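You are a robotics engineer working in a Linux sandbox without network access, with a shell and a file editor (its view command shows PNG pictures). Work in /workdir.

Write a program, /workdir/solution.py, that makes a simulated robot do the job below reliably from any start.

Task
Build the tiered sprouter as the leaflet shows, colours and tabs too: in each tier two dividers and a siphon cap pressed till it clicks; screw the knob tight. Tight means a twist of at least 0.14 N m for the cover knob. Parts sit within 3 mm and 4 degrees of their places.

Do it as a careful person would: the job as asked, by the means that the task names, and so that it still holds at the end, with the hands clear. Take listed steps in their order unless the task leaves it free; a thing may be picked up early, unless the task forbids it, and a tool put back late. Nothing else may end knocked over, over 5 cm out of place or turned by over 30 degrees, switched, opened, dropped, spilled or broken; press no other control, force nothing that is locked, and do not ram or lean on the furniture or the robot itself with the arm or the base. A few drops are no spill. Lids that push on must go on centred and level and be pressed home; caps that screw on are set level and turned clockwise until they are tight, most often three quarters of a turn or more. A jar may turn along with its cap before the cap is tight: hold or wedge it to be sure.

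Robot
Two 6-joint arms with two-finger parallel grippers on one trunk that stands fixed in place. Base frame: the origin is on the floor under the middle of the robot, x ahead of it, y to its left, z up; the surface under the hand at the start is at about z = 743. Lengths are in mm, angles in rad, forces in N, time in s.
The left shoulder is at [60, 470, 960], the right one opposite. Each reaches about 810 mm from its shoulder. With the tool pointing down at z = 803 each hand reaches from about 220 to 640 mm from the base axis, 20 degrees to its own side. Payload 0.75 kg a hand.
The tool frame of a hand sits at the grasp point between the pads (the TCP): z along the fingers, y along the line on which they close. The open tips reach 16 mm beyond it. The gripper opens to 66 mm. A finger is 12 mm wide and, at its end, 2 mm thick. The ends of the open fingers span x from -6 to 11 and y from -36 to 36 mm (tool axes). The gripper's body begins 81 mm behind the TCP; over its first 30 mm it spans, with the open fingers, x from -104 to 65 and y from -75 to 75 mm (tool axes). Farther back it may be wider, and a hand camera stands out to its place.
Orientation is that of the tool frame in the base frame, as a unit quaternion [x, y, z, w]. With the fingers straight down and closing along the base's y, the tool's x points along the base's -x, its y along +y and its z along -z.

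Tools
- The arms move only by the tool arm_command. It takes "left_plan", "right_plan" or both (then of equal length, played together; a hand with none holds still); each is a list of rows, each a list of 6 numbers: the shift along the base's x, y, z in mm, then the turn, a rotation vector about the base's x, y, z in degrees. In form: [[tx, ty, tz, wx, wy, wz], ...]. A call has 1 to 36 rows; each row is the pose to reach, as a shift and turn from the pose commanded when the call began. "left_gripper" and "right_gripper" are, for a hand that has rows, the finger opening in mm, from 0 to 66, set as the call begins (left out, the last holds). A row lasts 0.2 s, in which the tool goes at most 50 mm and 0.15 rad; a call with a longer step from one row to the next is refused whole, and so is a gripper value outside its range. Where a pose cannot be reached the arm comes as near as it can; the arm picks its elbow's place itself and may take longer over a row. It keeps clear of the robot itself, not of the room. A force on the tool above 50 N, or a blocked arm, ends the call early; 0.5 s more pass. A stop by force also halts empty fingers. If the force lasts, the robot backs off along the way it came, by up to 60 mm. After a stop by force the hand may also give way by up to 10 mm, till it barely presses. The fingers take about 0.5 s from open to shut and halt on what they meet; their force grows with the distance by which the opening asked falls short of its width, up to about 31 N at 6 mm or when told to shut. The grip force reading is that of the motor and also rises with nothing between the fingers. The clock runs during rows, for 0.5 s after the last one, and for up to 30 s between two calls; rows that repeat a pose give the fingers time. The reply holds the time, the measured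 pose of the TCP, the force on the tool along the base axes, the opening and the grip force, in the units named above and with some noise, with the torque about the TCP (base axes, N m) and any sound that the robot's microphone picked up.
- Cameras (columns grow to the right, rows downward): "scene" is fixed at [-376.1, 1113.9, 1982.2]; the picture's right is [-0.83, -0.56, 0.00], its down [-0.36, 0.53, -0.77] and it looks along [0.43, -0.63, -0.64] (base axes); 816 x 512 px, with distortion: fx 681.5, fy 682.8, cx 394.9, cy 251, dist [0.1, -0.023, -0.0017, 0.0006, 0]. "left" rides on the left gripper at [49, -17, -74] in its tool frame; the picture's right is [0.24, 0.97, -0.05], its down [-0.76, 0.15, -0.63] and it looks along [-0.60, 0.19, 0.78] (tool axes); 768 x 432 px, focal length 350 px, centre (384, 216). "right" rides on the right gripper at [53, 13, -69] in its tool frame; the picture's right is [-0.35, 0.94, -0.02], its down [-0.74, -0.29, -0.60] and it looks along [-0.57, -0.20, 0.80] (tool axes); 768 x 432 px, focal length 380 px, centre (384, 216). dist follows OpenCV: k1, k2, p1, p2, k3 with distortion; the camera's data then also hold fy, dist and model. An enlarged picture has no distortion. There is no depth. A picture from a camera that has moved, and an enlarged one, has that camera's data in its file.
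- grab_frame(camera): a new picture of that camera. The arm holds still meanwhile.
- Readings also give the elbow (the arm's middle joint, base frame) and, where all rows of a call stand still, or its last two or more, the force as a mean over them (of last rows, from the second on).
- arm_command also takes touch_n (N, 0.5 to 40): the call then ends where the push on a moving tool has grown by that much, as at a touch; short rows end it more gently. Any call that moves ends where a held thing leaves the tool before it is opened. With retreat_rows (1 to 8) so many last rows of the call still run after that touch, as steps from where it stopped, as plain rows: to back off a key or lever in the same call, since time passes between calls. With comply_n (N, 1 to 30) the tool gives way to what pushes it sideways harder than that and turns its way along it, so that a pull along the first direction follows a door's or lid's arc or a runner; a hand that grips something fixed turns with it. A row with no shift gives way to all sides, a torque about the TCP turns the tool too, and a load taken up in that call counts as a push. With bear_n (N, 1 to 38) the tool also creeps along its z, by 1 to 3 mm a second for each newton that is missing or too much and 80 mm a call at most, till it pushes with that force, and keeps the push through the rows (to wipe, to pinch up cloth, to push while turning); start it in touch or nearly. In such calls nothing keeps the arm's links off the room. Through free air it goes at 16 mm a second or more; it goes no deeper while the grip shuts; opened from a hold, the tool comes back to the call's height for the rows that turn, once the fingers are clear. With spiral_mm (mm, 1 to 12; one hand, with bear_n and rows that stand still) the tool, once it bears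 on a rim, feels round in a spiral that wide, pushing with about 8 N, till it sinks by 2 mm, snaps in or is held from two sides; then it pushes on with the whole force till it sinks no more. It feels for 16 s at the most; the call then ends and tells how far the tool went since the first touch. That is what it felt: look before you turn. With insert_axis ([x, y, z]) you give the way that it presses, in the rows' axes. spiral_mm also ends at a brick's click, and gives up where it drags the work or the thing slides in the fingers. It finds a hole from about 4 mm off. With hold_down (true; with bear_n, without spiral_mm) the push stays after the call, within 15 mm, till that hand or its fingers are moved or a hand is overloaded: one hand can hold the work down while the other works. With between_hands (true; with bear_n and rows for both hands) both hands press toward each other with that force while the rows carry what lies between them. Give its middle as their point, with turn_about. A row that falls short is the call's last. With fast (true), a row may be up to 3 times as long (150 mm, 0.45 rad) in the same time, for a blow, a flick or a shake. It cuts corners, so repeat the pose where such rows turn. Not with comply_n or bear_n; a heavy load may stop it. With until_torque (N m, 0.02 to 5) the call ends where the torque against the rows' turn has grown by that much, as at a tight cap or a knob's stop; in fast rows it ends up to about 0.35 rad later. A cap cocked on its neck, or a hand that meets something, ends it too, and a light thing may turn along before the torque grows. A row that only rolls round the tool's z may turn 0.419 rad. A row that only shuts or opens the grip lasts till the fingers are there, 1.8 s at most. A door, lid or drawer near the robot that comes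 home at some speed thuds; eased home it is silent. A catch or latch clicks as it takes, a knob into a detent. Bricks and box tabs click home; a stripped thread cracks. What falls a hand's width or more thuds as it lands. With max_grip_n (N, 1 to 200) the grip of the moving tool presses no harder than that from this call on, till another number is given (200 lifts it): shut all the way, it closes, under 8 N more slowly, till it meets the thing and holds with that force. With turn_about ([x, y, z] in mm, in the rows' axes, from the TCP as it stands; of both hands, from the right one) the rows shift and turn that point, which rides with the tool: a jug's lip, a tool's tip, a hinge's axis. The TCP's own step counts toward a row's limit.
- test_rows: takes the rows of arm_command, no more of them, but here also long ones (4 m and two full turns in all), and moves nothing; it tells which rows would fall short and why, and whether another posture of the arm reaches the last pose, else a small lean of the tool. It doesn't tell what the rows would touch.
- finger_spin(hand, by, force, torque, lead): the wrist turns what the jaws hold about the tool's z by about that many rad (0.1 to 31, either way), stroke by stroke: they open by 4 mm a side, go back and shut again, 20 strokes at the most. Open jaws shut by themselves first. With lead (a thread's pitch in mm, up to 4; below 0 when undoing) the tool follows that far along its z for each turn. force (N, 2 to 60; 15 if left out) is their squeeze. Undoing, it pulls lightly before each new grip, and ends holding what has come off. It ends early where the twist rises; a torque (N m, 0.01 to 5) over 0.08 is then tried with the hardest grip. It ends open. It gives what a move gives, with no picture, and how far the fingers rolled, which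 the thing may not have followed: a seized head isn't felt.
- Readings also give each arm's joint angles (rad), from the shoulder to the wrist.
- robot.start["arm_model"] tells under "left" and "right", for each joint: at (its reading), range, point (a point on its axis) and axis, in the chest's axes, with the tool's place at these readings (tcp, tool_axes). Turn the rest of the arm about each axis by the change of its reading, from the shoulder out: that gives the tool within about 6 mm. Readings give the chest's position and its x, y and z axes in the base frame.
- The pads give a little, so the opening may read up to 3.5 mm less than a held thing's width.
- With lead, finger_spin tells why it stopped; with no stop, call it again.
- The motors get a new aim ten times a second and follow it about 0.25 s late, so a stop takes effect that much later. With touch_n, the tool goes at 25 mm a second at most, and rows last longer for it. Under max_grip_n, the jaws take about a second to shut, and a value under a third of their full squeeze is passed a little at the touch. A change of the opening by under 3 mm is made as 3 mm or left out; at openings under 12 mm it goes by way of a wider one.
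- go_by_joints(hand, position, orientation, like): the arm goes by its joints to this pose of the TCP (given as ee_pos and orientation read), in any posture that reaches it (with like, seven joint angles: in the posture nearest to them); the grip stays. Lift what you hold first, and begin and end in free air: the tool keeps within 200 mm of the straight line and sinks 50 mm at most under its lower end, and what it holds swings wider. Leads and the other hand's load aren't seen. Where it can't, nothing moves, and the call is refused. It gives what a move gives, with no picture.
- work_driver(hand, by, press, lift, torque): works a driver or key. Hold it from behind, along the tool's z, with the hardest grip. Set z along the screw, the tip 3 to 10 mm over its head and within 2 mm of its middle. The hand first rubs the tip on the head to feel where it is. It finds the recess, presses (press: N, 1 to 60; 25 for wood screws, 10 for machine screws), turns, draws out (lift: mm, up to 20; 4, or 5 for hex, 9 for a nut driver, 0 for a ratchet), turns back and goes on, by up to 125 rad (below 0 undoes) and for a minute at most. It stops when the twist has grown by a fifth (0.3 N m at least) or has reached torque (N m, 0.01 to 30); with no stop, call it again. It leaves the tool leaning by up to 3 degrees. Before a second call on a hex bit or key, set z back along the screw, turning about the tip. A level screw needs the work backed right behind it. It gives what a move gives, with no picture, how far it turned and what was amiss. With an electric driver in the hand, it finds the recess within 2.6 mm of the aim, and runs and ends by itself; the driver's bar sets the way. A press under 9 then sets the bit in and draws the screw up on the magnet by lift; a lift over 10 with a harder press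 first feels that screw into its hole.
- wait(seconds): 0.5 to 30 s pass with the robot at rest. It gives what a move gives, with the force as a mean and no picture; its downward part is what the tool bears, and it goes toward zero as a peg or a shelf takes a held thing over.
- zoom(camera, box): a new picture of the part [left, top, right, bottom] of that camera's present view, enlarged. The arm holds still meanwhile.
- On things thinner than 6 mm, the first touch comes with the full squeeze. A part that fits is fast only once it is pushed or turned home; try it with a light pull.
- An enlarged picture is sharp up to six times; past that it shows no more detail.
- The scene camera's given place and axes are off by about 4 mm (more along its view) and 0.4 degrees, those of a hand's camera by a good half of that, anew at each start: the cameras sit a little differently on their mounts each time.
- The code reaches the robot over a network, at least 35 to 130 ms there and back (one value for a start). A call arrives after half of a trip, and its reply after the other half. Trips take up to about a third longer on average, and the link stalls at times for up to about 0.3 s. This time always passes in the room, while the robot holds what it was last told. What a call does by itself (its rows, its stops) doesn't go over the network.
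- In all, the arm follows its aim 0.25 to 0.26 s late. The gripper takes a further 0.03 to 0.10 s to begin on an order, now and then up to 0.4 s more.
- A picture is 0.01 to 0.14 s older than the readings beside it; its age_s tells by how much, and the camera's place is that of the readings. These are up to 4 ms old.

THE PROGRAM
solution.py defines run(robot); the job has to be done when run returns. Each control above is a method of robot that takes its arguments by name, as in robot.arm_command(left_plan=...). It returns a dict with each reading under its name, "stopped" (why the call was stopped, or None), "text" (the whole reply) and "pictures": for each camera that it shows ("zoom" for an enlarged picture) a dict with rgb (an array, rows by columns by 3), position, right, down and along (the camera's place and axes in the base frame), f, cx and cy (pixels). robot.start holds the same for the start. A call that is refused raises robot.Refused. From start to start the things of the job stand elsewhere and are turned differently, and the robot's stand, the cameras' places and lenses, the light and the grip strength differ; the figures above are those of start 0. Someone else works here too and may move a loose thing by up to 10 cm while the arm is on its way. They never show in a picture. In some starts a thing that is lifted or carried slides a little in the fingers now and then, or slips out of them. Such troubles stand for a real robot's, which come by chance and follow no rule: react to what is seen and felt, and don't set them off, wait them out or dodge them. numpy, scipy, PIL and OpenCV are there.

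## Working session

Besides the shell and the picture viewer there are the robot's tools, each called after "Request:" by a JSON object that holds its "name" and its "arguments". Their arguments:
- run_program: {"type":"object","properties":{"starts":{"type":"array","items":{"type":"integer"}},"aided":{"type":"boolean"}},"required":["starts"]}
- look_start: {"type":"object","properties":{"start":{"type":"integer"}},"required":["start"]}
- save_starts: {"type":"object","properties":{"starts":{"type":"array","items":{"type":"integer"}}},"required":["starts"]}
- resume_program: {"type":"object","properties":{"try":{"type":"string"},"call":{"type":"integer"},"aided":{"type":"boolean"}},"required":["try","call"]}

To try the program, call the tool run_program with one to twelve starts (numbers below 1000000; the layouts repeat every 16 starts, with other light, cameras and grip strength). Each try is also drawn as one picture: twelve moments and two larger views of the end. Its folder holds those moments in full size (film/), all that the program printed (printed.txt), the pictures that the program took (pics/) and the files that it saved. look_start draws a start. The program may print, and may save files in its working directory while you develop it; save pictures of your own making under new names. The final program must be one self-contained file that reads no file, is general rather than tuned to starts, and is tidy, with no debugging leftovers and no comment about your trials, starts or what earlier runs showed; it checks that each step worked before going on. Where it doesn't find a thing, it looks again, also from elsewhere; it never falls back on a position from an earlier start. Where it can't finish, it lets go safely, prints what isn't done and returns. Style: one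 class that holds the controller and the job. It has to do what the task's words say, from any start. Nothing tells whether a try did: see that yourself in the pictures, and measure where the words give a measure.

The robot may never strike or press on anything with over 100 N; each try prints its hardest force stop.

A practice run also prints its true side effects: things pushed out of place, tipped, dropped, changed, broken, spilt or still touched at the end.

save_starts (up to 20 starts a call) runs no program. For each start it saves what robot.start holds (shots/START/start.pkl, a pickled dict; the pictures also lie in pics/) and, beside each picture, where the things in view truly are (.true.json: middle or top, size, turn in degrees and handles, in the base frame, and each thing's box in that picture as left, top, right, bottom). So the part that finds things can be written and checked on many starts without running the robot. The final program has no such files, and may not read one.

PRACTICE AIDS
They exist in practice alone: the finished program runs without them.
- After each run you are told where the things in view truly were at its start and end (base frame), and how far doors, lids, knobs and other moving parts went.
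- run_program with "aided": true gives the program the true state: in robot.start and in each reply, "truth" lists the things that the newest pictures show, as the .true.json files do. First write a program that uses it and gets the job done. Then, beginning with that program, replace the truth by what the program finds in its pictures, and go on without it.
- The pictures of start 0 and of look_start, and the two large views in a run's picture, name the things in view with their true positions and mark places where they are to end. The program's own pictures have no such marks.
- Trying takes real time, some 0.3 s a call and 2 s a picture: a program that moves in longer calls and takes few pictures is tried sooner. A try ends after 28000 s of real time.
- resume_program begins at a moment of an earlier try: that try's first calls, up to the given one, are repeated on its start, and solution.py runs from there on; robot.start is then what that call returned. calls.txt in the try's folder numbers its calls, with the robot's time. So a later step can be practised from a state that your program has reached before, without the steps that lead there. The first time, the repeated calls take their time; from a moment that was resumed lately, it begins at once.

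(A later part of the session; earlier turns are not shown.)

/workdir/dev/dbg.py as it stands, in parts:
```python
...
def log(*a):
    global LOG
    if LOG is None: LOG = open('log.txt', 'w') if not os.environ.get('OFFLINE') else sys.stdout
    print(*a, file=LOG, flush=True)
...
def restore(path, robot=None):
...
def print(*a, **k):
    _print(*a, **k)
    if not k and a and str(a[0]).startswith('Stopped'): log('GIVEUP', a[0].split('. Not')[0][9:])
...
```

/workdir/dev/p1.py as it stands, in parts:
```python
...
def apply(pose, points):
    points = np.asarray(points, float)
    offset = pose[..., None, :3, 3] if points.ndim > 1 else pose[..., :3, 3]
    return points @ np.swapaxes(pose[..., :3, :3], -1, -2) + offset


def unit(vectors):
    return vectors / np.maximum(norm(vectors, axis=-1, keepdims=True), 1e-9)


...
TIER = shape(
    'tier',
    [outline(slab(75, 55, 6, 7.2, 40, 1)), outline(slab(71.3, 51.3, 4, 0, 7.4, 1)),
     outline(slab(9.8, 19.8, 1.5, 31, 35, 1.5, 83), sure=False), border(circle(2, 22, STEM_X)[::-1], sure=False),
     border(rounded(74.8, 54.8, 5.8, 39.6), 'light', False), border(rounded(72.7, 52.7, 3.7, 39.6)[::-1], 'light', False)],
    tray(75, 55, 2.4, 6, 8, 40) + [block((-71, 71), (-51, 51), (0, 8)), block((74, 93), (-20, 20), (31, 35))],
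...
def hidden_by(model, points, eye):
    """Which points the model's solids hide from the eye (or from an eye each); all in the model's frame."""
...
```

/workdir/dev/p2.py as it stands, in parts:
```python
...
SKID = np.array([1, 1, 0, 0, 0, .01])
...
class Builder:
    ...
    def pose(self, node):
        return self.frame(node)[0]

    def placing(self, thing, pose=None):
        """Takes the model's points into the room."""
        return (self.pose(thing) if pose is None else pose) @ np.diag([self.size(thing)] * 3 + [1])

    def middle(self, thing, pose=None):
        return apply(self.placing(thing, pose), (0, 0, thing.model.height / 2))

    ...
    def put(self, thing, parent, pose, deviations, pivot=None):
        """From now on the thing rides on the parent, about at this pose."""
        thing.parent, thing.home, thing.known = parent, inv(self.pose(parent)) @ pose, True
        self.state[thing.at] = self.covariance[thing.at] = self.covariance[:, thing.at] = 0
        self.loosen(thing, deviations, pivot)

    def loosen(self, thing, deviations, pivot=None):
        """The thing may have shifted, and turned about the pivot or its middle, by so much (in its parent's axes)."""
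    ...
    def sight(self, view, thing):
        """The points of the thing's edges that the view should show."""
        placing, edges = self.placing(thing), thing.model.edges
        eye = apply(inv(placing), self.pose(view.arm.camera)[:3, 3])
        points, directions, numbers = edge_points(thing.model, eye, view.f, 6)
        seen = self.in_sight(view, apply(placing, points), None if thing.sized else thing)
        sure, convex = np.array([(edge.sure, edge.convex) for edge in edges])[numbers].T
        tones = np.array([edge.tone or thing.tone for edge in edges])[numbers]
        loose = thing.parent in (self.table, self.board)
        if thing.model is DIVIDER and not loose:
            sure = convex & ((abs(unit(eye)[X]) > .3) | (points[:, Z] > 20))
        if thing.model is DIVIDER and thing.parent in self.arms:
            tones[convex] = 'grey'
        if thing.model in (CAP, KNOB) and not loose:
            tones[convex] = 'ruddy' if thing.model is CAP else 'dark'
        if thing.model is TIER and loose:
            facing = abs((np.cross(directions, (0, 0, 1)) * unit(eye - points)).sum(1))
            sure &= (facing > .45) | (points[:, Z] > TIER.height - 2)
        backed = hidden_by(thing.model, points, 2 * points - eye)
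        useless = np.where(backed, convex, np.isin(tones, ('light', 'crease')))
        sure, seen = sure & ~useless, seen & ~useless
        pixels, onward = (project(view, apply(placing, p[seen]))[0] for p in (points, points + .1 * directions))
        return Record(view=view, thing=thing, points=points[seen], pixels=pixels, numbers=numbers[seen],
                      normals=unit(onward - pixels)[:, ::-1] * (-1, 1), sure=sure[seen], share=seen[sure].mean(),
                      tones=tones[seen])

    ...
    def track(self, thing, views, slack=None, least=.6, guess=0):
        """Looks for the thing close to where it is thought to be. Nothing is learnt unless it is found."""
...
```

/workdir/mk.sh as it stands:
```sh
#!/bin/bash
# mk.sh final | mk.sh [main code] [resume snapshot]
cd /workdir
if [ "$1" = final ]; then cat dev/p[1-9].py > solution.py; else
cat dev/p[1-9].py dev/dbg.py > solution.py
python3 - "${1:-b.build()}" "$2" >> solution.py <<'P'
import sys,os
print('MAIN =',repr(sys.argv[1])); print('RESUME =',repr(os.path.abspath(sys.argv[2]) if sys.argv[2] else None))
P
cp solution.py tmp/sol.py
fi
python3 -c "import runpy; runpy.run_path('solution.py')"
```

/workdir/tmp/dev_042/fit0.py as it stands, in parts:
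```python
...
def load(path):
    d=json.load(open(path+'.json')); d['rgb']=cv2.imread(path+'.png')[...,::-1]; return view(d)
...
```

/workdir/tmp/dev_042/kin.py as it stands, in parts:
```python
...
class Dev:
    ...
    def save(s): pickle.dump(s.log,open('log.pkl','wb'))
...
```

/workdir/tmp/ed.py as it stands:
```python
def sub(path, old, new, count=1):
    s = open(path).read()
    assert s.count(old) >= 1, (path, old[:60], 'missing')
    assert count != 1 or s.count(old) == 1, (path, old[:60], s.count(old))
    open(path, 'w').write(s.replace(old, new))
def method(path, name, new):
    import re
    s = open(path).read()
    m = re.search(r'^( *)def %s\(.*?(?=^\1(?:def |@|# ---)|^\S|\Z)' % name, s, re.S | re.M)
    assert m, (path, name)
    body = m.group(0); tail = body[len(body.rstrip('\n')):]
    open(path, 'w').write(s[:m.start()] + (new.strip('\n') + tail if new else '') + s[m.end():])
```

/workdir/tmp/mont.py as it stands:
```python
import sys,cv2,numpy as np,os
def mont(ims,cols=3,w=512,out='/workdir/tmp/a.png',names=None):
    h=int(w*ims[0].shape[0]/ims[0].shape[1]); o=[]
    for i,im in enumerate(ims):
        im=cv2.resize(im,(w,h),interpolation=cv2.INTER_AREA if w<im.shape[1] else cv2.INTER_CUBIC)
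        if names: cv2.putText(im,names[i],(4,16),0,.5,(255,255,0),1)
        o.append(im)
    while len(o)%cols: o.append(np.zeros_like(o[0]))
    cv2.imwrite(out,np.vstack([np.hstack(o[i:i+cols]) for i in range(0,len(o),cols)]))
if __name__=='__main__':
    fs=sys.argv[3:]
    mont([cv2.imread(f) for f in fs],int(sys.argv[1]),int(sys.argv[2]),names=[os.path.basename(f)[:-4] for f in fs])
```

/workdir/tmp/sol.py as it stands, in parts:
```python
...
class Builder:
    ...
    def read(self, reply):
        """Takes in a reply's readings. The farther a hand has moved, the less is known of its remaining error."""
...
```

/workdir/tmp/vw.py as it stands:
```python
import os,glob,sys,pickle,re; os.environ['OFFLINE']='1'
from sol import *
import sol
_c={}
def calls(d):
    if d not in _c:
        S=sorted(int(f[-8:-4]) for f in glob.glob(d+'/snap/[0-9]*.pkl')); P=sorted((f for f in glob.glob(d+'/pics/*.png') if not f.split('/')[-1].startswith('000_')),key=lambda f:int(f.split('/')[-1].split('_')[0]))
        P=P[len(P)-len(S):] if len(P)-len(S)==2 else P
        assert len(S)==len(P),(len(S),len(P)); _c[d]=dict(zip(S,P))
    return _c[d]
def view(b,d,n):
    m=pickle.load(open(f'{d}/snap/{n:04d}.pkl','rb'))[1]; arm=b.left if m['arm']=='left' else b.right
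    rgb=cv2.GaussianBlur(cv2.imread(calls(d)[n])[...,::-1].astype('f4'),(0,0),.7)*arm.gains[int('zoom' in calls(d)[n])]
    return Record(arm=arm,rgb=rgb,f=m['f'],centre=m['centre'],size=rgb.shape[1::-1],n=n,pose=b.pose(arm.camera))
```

View /workdir/tmp/a.png

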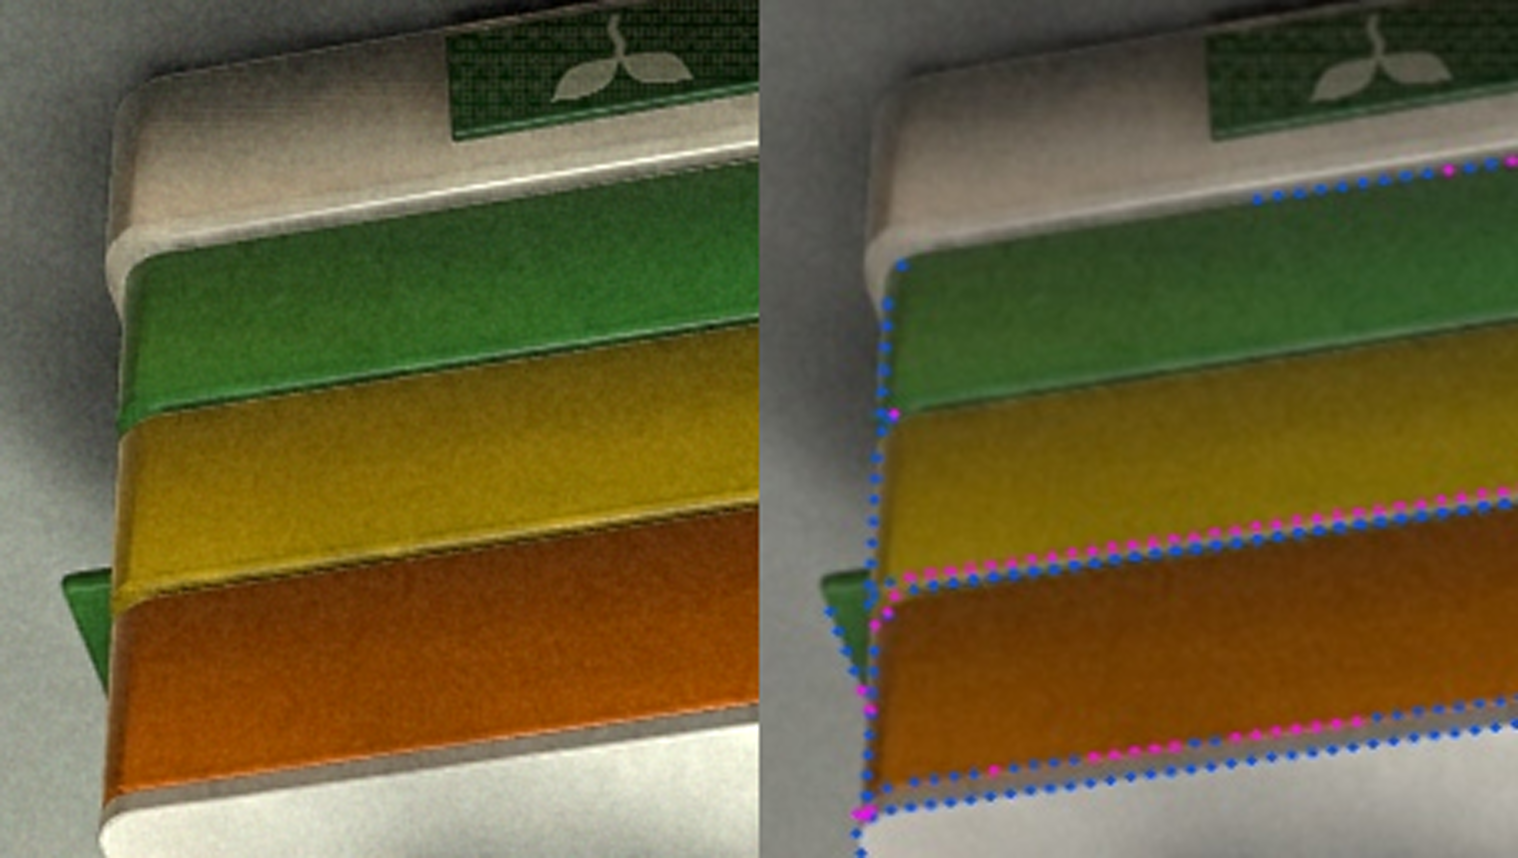

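```bash
cd /workdir; cat > tmp/e.py <<'E'
from ed import *
sub('dev/p2.py',"""        backed = hidden_by(thing.model, points, 2 * points - eye)
""","""        backed = hidden_by(thing.model, points, 2 * points - eye)
        if thing.model is TIER and thing.fitted:
            backed &= (numbers > 0) | (points[:, Z] > 9)
""")
E
PYTHONPATH=tmp python3 tmp/e.py; ./mk.sh; cd tmp; cat > t6.py <<'E'
from vw import *
sol.log=lambda *a:0
R=[]; A_=[]
os.makedirs('ov',exist_ok=True)
for d in sorted(glob.glob('../runs/04[78]_*')):
    L=open(d+'/log.txt').read(); ts=[int(x) for x in re.findall(r'#(\d+) t=\d+ cpu=\d+ screw',L)]
    if not ts: continue
    E=[]; Q=[]
    for n in sorted(calls(d)):
        if n<ts[-1]+25 or 'zoom' not in calls(d)[n] or n+1 not in calls(d): continue
        b,m=restore(f'{d}/snap/{n+1:04d}.pkl'); T={t['name']:t for t in m['truth']}
        V=[view(b,d,n),view(b,d,n+1)]; arm=V[0].arm
        for rep in range(2):
          b.loosen(b.base,.5*SKID)
          b.track(b.cover,V,(1.5, 1.5, .2, .002, .002, .01))
          q=[b.track(t,V[:1],1.5*SKID,.4) for t in b.tiers[::-1]]
        Q.append(q)
        u=unit((b.middle(b.cover)-b.pose(arm.camera)[:3,3])[:2]); A=np.array([u,(-u[1],u[0])]).T
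        e=[(apply(b.placing(t),c)-T[k]['centre'])[:2]@A for t,k,c in [(b.base,'sprouter base',(0,-.9,21))]+[(t,t.name,(9,0,20)) for t in b.tiers]+[(b.cover,'sprouter cover',(0,0,15.5))]]
        E.append(np.array(e[:4])-e[4])
    print(d[-2:],np.mean(E,0).ravel(),len(E),np.mean(Q,0),n); R.append(np.mean(E,0).ravel())
print(np.mean(R,0),np.std(R,0))
E
python3 t6.py
```

```text
33 [ 0.1 -0.2  0.7 -0.9 -0.  -0.5  0.1 -0.2] 8 [1. 1. 1.] 922
40 [-2.  -1.7  0.2  0.3  0.2  0.2  1.   0.1] 8 [1.  1.  0.9] 934
54 [-0.4 -0.2 -0.4  0.  -0.6  0.1  0.6 -0.1] 9 [1.  1.  0.9] 886
55 [ 3.6 -2.4  2.9  1.2  0.9  1.1  1.   0.7] 13 [1.  1.  0.9] 929
58 [-1.2 -1.5 -0.2 -0.9 -0.1 -0.6  0.8 -0.2] 6 [1. 1. 1.] 853
60 [0.5 0.5 0.7 0.5 0.6 0.4 1.1 0.4] 5 [1. 1. 1.] 1029
62 [-0.4  2.8  1.7  0.5  0.4  0.2  1.1  0.2] 6 [0.8 0.8 0.7] 906
63 [1.1 0.9 0.5 0.1 0.4 0.7 0.8 0.1] 7 [1. 1. 1.] 829
64 [1.2 1.2 1.1 0.3 0.6 0.5 0.6 0.6] 8 [0.9 0.9 0.9] 835
65 [ 1.5 -0.2  2.3 -0.4  1.5 -0.2  0.8 -0.1] 12 [1.  1.  0.2] 899
66 [ 0.   0.6  0.   0.3 -0.5  0.3  0.5 -0.5] 7 [1. 1. 1.] 855
67 [1.7 1.2 1.2 0.8 0.9 0.2 0.7 0.1] 10 [1. 1. 1.] 1033
68 [-0.5 -0.2  0.8  0.5  0.4  0.4  0.4 -0.1] 7 [1. 1. 1.] 887
69 [1.4 0.  0.7 0.2 0.5 0.1 0.6 0.1] 9 [1.  1.  0.8] 877
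70 [ 0.6 -1.4  1.8 -0.3  0.4 -0.5  0.2 -0.1] 7 [1. 1. 1.] 975
71 [ 0.2  1.4  0.5  1.1 -0.9  1.1  0.3  0.3] 8 [1. 1. 1.] 902
72 [ 0.4 -0.3  1.3  0.   0.2 -0.3  0.4 -0.2] 11 [1. 1. 1.] 890
73 [ 0.8  0.3  1.2  0.2  0.6 -0.1  0.6  0.2] 10 [1. 1. 1.] 868
74 [3.1 0.4 2.3 0.6 1.  0.4 1.1 0.3] 7 [1. 1. 1.] 837
76 [ 0.3 -1.   1.3 -0.1  0.3  0.1  0.6  0.1] 5 [1. 1. 1.] 818
[0.6 0.  1.  0.2 0.3 0.2 0.7 0.1] [1.3 1.2 0.8 0.5 0.6 0.5 0.3 0.3]
```

```bash
cd /workdir; python3 tmp/mont.py 2 760 tmp/ov/{0928,0898,0836,0974}.jpg
```

```text
(no output)
```

View /workdir/tmp/a.png

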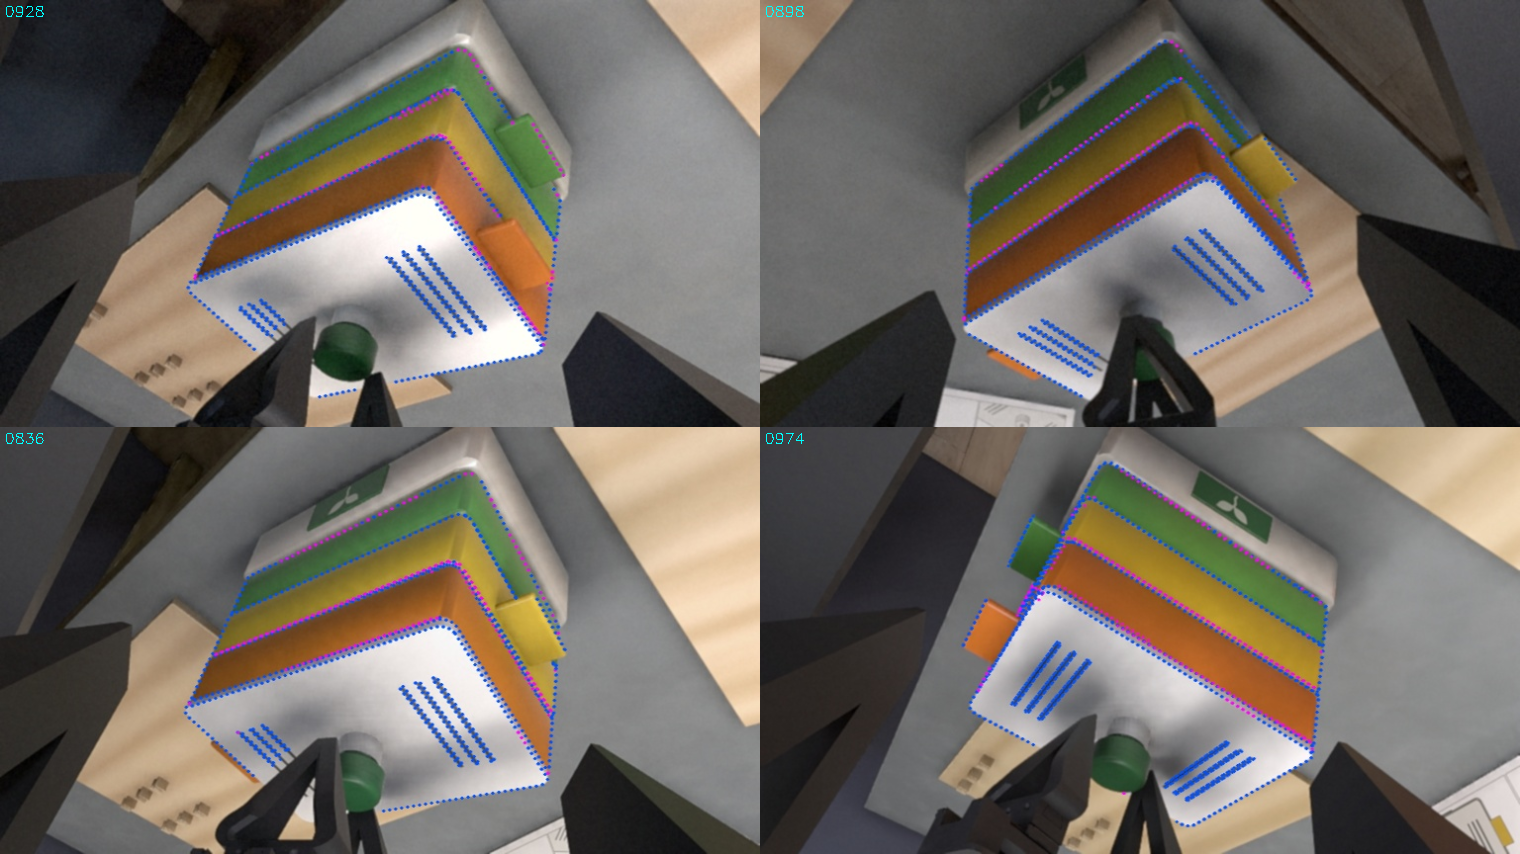

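```bash
cd /workdir/tmp; cat > t6.py <<'E'
from vw import *
sol.log=lambda *a:0
R=[]
for d in sorted(glob.glob('../runs/04[78]_*')):
    L=open(d+'/log.txt').read(); ts=[int(x) for x in re.findall(r'#(\d+) t=\d+ cpu=\d+ screw',L)]
    if not ts: continue
    for n in sorted(calls(d)):
        if n<ts[-1]+25 or 'zoom' not in calls(d)[n] or n+1 not in calls(d): continue
        b,m=restore(f'{d}/snap/{n+1:04d}.pkl'); T={t['name']:t for t in m['truth']}
        V=[view(b,d,n),view(b,d,n+1)]; arm=V[0].arm
        for rep in range(2):
          b.loosen(b.base,.5*SKID)
          b.track(b.cover,V,(1.5, 1.5, .2, .002, .002, .01))
          q=[b.track(t,V[:1],1.5*SKID,.4) for t in b.tiers[::-1]]
          q.append(b.track(b.base,V[:1],1.5*SKID,.2))
        u=unit((b.middle(b.cover)-b.pose(arm.camera)[:3,3])[:2]); A=np.array([u,(-u[1],u[0])]).T
        L=[(b.base,'sprouter base',(0,-.9,0))]+[(t,t.name,(9,0,0)) for t in b.tiers]+[(b.cover,'sprouter cover',(0,0,0))]
        est=np.array([b.pose(t)[:2,3] for t,k,c in L])@A; tr=np.array([T[k]['centre'][:2]-b.placing(t)[:2,:3]@c for t,k,c in L])@A
        R.append((est-est[4],tr-tr[4]))
np.save('sh.npy',R)
E
python3 t6.py; python3 - <<'E'
import numpy as np
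np.set_printoptions(precision=2,suppress=True)
R=np.load('/workdir/tmp/sh.npy'); est,tr=R[:,0],R[:,1]
for ax in (0,1):
    y=tr[:,0,ax]; print('true',y.mean(),y.std())
    for k in range(4): e=est[:,k,ax]-y; print(k,round(e.mean(),2),round(e.std(),2), (est[:,k,ax]-tr[:,k,ax]).mean().round(2),(est[:,k,ax]-tr[:,k,ax]).std().round(2))
    A=np.c_[est[:,:4,ax],np.ones(len(y))]; c=np.linalg.lstsq(A,y,rcond=None)[0]; print(c,(A@c-y).std())
for cols in ([0,1,2,3],[1,2,3],[1,2],[2],[2,3],[1,3]):
    A=np.vstack([est[:,cols,0],est[:,cols,1]]); y=np.r_[tr[:,0,0],tr[:,0,1]]; c=np.linalg.lstsq(A,y,rcond=None)[0]; r=(A@c-y).reshape(2,-1); print(cols,c,r.mean(1),r.std(1))
E
```

```text
true 0.1274103796315148 1.56962401066847
0 -5.11 4.15 -5.11 4.15
1 -0.96 2.16 -0.96 2.03
2 -0.81 1.75 -0.65 1.28
3 0.13 1.37 0.33 0.74
[-0.11  0.37 -0.21  0.99 -0.51] 1.351709204831987
true 0.11355277842212369 1.616429795013852
0 0.9 3.32 0.9 3.32
1 0.61 1.36 0.6 1.29
2 0.37 1.17 0.32 0.77
3 0.15 1.34 0.15 0.6
[-0.15  0.86 -0.07  0.19 -0.37] 1.1102620666243808
[0, 1, 2, 3] [-0.07  0.41 -0.09  0.72] [0.13 0.25] [1.39 1.19]
[1, 2, 3] [ 0.27 -0.17  0.9 ] [-0.01  0.24] [1.39 1.23]
[1, 2] [0.18 0.25] [-0.45  0.14] [1.51 1.26]
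[2] [0.49] [-0.46  0.12] [1.5  1.28]
[2, 3] [0.21 0.86] [-0.06  0.21] [1.39 1.26]
[1, 3] [0.17 0.85] [-0.06  0.23] [1.39 1.23]
```

```bash
cd /workdir/tmp; sed -i '/q.append(b.track(b.base/d' t6.py; cat > t9.py <<'E'
import numpy as np
np.set_printoptions(precision=2,suppress=True)
R=np.load('/workdir/tmp/sh.npy'); est,tr=R[:,0],R[:,1]
for ax in (0,1):
    y=tr[:,0,ax]; print('true',y.mean(),y.std())
    for k in range(4): e=est[:,k,ax]-y; print(k,round(e.mean(),2),round(e.std(),2), (est[:,k,ax]-tr[:,k,ax]).mean().round(2),(est[:,k,ax]-tr[:,k,ax]).std().round(2))
    A=np.c_[est[:,:4,ax],np.ones(len(y))]; c=np.linalg.lstsq(A,y,rcond=None)[0]; print(c,(A@c-y).std())
for cols in ([0,1,2,3],[1,2,3],[1,2],[2],[2,3],[1,3]):
    A=np.vstack([est[:,cols,0],est[:,cols,1]]); y=np.r_[tr[:,0,0],tr[:,0,1]]; c=np.linalg.lstsq(A,y,rcond=None)[0]; r=(A@c-y).reshape(2,-1); print(cols,c,r.mean(1),r.std(1))
print(np.diff(tr,axis=1).std(0))
E
python3 t6.py; python3 t9.py
```

```text
true 0.13073032674210475 1.572860832492363
0 0.74 1.62 0.74 1.62
1 1.09 1.55 1.12 1.31
2 0.22 1.53 0.37 1.01
3 0.41 1.38 0.63 0.73
[ 0.28  0.25 -0.32  0.63 -0.65] 1.324824018938758
true 0.11364001314013733 1.6122235574462467
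0 -0.07 1.37 -0.07 1.37
1 0.26 1.06 0.23 0.88
2 0.23 1.19 0.19 0.74
3 0.09 1.37 0.08 0.58
[ 0.27  0.92 -0.47  0.19 -0.12] 0.9615299679395762
[0, 1, 2, 3] [0.34 0.02 0.28 0.11] [0.34 0.03] [1.37 1.09]
[1, 2, 3] [0.28 0.31 0.14] [0.39 0.12] [1.4  1.18]
[1, 2] [0.31 0.34] [0.37 0.12] [1.42 1.17]
[2] [0.72] [0.12 0.13] [1.44 1.23]
[2, 3] [0.57 0.28] [0.23 0.14] [1.41 1.24]
[1, 3] [0.44 0.24] [0.53 0.1 ] [1.38 1.17]
[[0.62 0.6 ]
 [0.81 0.6 ]
 [0.67 0.72]
 [0.67 0.63]]
```

```bash
cd /workdir/tmp; python3 - <<'E'
import numpy as np
np.set_printoptions(precision=1,suppress=True,linewidth=150)
R=np.load('sh.npy'); est,tr=R[:,0],R[:,1]; e=est-tr
for i in np.flatnonzero((abs(e[:,1:4]-(.7,0)).max((1,2))>2.3)|(abs(tr[:,0]).max(1)>3.8)): print(i,e[i,:4].ravel(),tr[i,:4].ravel())
ok=(abs(e[:,1:4]-(.7,0)).max((1,2))<3.5); np.save('sh.npy',R[ok])
E
python3 t9.py
```

```text
7 [ 1.3 -0.7  3.3 -2.1  0.2 -0.6  0.2 -0.4] [-1.1  0.3 -1.3  1.1 -0.6 -0.  -1.5  0. ]
9 [-2.8 -1.4 -0.8  1.  -0.7  0.6  0.4  0.4] [3.9 2.9 3.  1.9 2.  1.2 0.5 0.4]
19 [-1.4 -0.  -0.8  0.4 -1.1 -0.4 -0.1  0.6] [ 3.4 -4.   2.4 -3.3  1.8 -1.5  1.1 -1.4]
21 [-0.2  0.  -0.5 -0.2 -1.1  0.3  0.5 -0.1] [ 2.  -4.4  1.5 -2.8  1.3 -2.3  0.2 -0.9]
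22 [ 0.2  0.  -0.2 -0.1 -0.8  0.4  1.  -0.1] [ 1.1 -3.9  0.7 -2.3  0.4 -1.8 -0.7 -0.4]
29 [ 4.5 -1.5  3.9  1.4  0.6  0.   0.9  0.9] [-2.2  0.2 -2.4 -0.2 -0.6  0.9 -1.   0.1]
30 [ 3.3 -2.   3.1  2.5  0.6  2.8  0.8  2.4] [-1.3 -0.3 -1.2 -0.  -0.1 -0.2 -0.3 -0.5]
32 [ 6.5 -3.   5.1  3.1  3.5  2.3  2.6  1.8] [-1.3 -0.3 -0.5 -0.6  0.1 -0.1 -0.5 -0.6]
33 [ 5.1 -2.3  4.8  2.4  2.   2.   1.2  1.1] [-0.8  0.6 -0.9  0.7  0.7  0.8 -0.   0.2]
34 [ 5.  -1.6  4.5  2.9  1.8  2.5  1.2  1.1] [-0.8  0.6 -0.9  0.7  0.7  0.7 -0.   0.2]
35 [ 5.2 -3.7  5.7  1.9  3.2  1.6  1.9  0.4] [-0.8  0.6 -0.9  0.7  0.6  0.7  0.   0.3]
36 [ 4.9 -3.3  5.   1.   2.9  1.5  1.2 -0.3] [-0.3  1.5 -0.4  1.6  0.7  0.7  0.5  1.1]
37 [ 2.6 -3.8  3.5  1.   1.4  1.4  0.2 -0.2] [-0.3  1.5 -0.4  1.6  0.6  0.7  0.5  1.1]
52 [ 0.5  2.7  3.2 -0.2  1.4 -0.4  1.3 -0.3] [-2.4  1.6 -1.3  1.  -1.1  1.1 -1.4  1. ]
54 [-4.3  5.5  0.7  2.7 -2.6  1.5  1.8  1.5] [ 0.9  0.1 -1.   0.1  0.9 -0.1 -0.3 -0.7]
62 [ 2.2  0.3  3.1 -0.4  1.6 -0.1  0.7  0.2] [ 0.5 -0.4  0.7 -0.4  0.5  0.1  0.5  0.4]
67 [ 1.7  3.2 -0.6  1.7  1.5  1.8  0.8  2.5] [-0.   0.5  2.5  0.6 -1.7 -0.1  2.3 -0.8]
71 [2.2 0.2 3.3 0.3 1.9 0.2 1.3 0.4] [ 1.2  0.2  0.6  0.   0.7  0.4  0.6 -0. ]
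78 [ 1.6 -0.4  3.4 -0.7  1.6 -0.1 -0.6 -0.1] [-1.   2.5 -0.7  1.9 -1.   1.4  0.3  1.3]
81 [ 1.6 -0.6  3.5 -1.3  2.1 -0.4  2.3 -1.3] [-0.1  2.   0.1  1.5 -0.1  0.8 -0.6  1.8]
96 [ 2.3 -0.6  2.3 -1.2  1.3 -1.6  1.1 -1.6] [1.  4.1 0.3 3.  0.1 1.9 0.  1.6]
115 [ 3.9 -1.8  4.7 -0.8  2.7 -1.2  1.4 -0.8] [-2.5  1.7 -1.8  1.5 -1.2  1.4 -1.   1. ]
116 [ 2.3 -1.3  3.2 -0.5  1.3 -0.8  0.1  0.2] [-2.   2.6 -1.3  2.4 -0.7  2.2 -0.1  0.5]
117 [-0.7 -1.2  1.2  0.4 -1.4  0.3 -1.6  0. ] [-1.2  2.1 -0.9  1.   0.5  0.4  0.9 -0. ]
125 [-0.4  1.4 -0.2  1.2 -1.7  1.2  0.1 -0. ] [-0.9 -1.7 -0.4 -0.8 -0.6 -1.   0.1  0.1]
127 [-0.7  1.4 -0.6  0.9 -2.1  1.4 -0.9  0.5] [-0.  -2.2  0.4 -1.4  0.3 -1.4  0.9 -0.5]
128 [-0.3  2.  -0.2  1.6 -1.8  2.  -0.7  0.8] [-0.  -2.2  0.4 -1.4  0.3 -1.4  0.9 -0.5]
true 0.17753040042268797 1.5779294627121845
0 0.57 1.39 0.57 1.39
1 0.94 1.36 0.97 1.1
2 0.08 1.35 0.28 0.91
3 0.33 1.34 0.59 0.72
[ 0.35  0.25 -0.08  0.47 -0.58] 1.2191480483657224
true 0.08805059449328184 1.6323416380934066
0 0.03 1.29 0.03 1.29
1 0.2 1.01 0.17 0.81
2 0.18 1.16 0.14 0.67
3 0.09 1.39 0.06 0.56
[ 0.22  0.94 -0.41  0.17 -0.13] 0.9647137340355512
[0, 1, 2, 3] [0.38 0.04 0.39 0.05] [0.28 0.08] [1.25 1.04]
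[1, 2, 3] [0.33 0.48 0.06] [0.34 0.15] [1.3 1.1]
[1, 2] [0.34 0.5 ] [0.33 0.15] [1.31 1.1 ]
[2] [0.92] [0.06 0.16] [1.34 1.17]
[2, 3] [0.79 0.23] [0.14 0.17] [1.31 1.18]
[1, 3] [0.57 0.21] [0.56 0.11] [1.28 1.1 ]
[[0.62 0.61]
 [0.78 0.6 ]
 [0.68 0.73]
 [0.68 0.63]]
```

```bash
cd /workdir/tmp; python3 - <<'E'
s=open('t6.py').read()
a=s.index("        for rep in range(2):"); b=s.index("        u=unit")
s=s[:a]+"""        for t in (*b.tiers,b.cover):
            p=b.pose(t); p[:2,3]=b.pose(t.parent)[:2,3]; b.put(t,t.parent,p,(.8,.8,.2,.001,.001,.008))
        b.loosen(b.base,3*SKID)
        if not b.track(b.cover,V): continue
        q=[b.track(t,V[:1],None,.4) for t in b.tiers[::-1]]
        if not all(q): print(d[-2:],n,q)
"""+s[b:]
open('t6.py','w').write(s)
E
python3 t6.py; python3 t9.py
```

```text
33 921 [np.True_, np.True_, np.False_]
55 902 [np.True_, np.False_, np.False_]
55 907 [np.True_, np.True_, np.False_]
55 913 [np.True_, np.True_, np.False_]
55 919 [np.True_, np.True_, np.False_]
65 795 [np.True_, np.True_, np.False_]
65 863 [np.True_, np.True_, np.False_]
65 868 [np.True_, np.True_, np.False_]
65 874 [np.True_, np.True_, np.False_]
65 898 [np.True_, np.True_, np.False_]
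69 773 [np.True_, np.True_, np.False_]
true 0.13067152022802564 1.5774313123433057
0 0.68 1.08 0.68 1.08
1 0.68 1.09 0.7 0.81
2 -0.02 1.02 0.14 0.46
3 -0.07 1.08 0.15 0.6
[-0.45  0.43  1.28  0.71 -0.05] 0.7827002715785654
true 0.10884064928700513 1.6179426614235397
0 0.12 0.77 0.12 0.77
1 0.14 0.78 0.11 0.55
2 0.11 0.97 0.07 0.46
3 0.02 1.32 0.01 0.44
[ 1.02  0.2   0.08 -0.08 -0.18] 0.717663123972077
[0, 1, 2, 3] [ 1.39 -1.24  1.18  0.4 ] [0.15 0.21] [0.8  0.82]
[1, 2, 3] [0.13 1.2  0.45] [0.14 0.25] [0.79 0.83]
[1, 2] [0.11 1.5 ] [0.13 0.25] [0.83 0.82]
[2] [1.63] [0.06 0.25] [0.82 0.83]
[2, 3] [1.37 0.42] [0.06 0.25] [0.79 0.85]
[1, 3] [0.52 1.32] [0.38 0.19] [0.85 0.88]
[[0.57 0.62]
 [0.7  0.59]
 [0.58 0.72]
 [0.65 0.63]]
```

```bash
cd /workdir; sed -i 's/if thing.model is TIER and thing.fitted:/if thing.model is TIER and thing.parent in self.tiers:/' dev/p2.py; ./mk.sh; cd tmp; python3 t6.py; python3 t9.py;  python3 - <<'E'
import cv2,glob,numpy as np,sys
sys.path.insert(0,'/workdir/tmp')
from vw import *
d='../runs/047_start55'
a=cv2.imread(calls(d)[928])[20:200,330:600]; o=cv2.imread('ov/0928.jpg')[20:200,330:600]
cv2.imwrite('a.png',cv2.resize(np.hstack([cv2.convertScaleAbs(a,alpha=1.4),o]),None,fx=2.8,fy=2.8,interpolation=cv2.INTER_CUBIC))
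E
```

```text
55 902 [np.True_, np.False_, np.False_]
64 735 [np.True_, np.True_, np.False_]
true 0.1301844881315373 1.5776769148974938
0 0.71 0.93 0.71 0.93
1 0.72 0.94 0.74 0.68
2 -0.03 1.02 0.12 0.45
3 -0.07 1.08 0.15 0.6
[-0.69  1.13  0.89  0.54 -0.37] 0.7443538452945972
true 0.10960134286310652 1.6170687769189596
0 0.12 0.78 0.12 0.78
1 0.14 0.78 0.11 0.59
2 0.11 0.98 0.07 0.46
3 0.02 1.32 0.01 0.44
[-0.69  1.83  0.25 -0.25 -0.21] 0.7244889841984891
[0, 1, 2, 3] [ 0.79 -0.51  1.03  0.38] [0.23 0.22] [0.77 0.8 ]
[1, 2, 3] [0.27 1.04 0.4 ] [0.24 0.24] [0.76 0.81]
[1, 2] [0.28 1.29] [0.24 0.25] [0.79 0.79]
[2] [1.64] [0.04 0.26] [0.82 0.84]
[2, 3] [1.39 0.41] [0.04 0.25] [0.79 0.85]
[1, 3] [0.59 1.17] [0.44 0.19] [0.79 0.85]
[[0.56 0.61]
 [0.71 0.59]
 [0.58 0.72]
 [0.65 0.63]]
```

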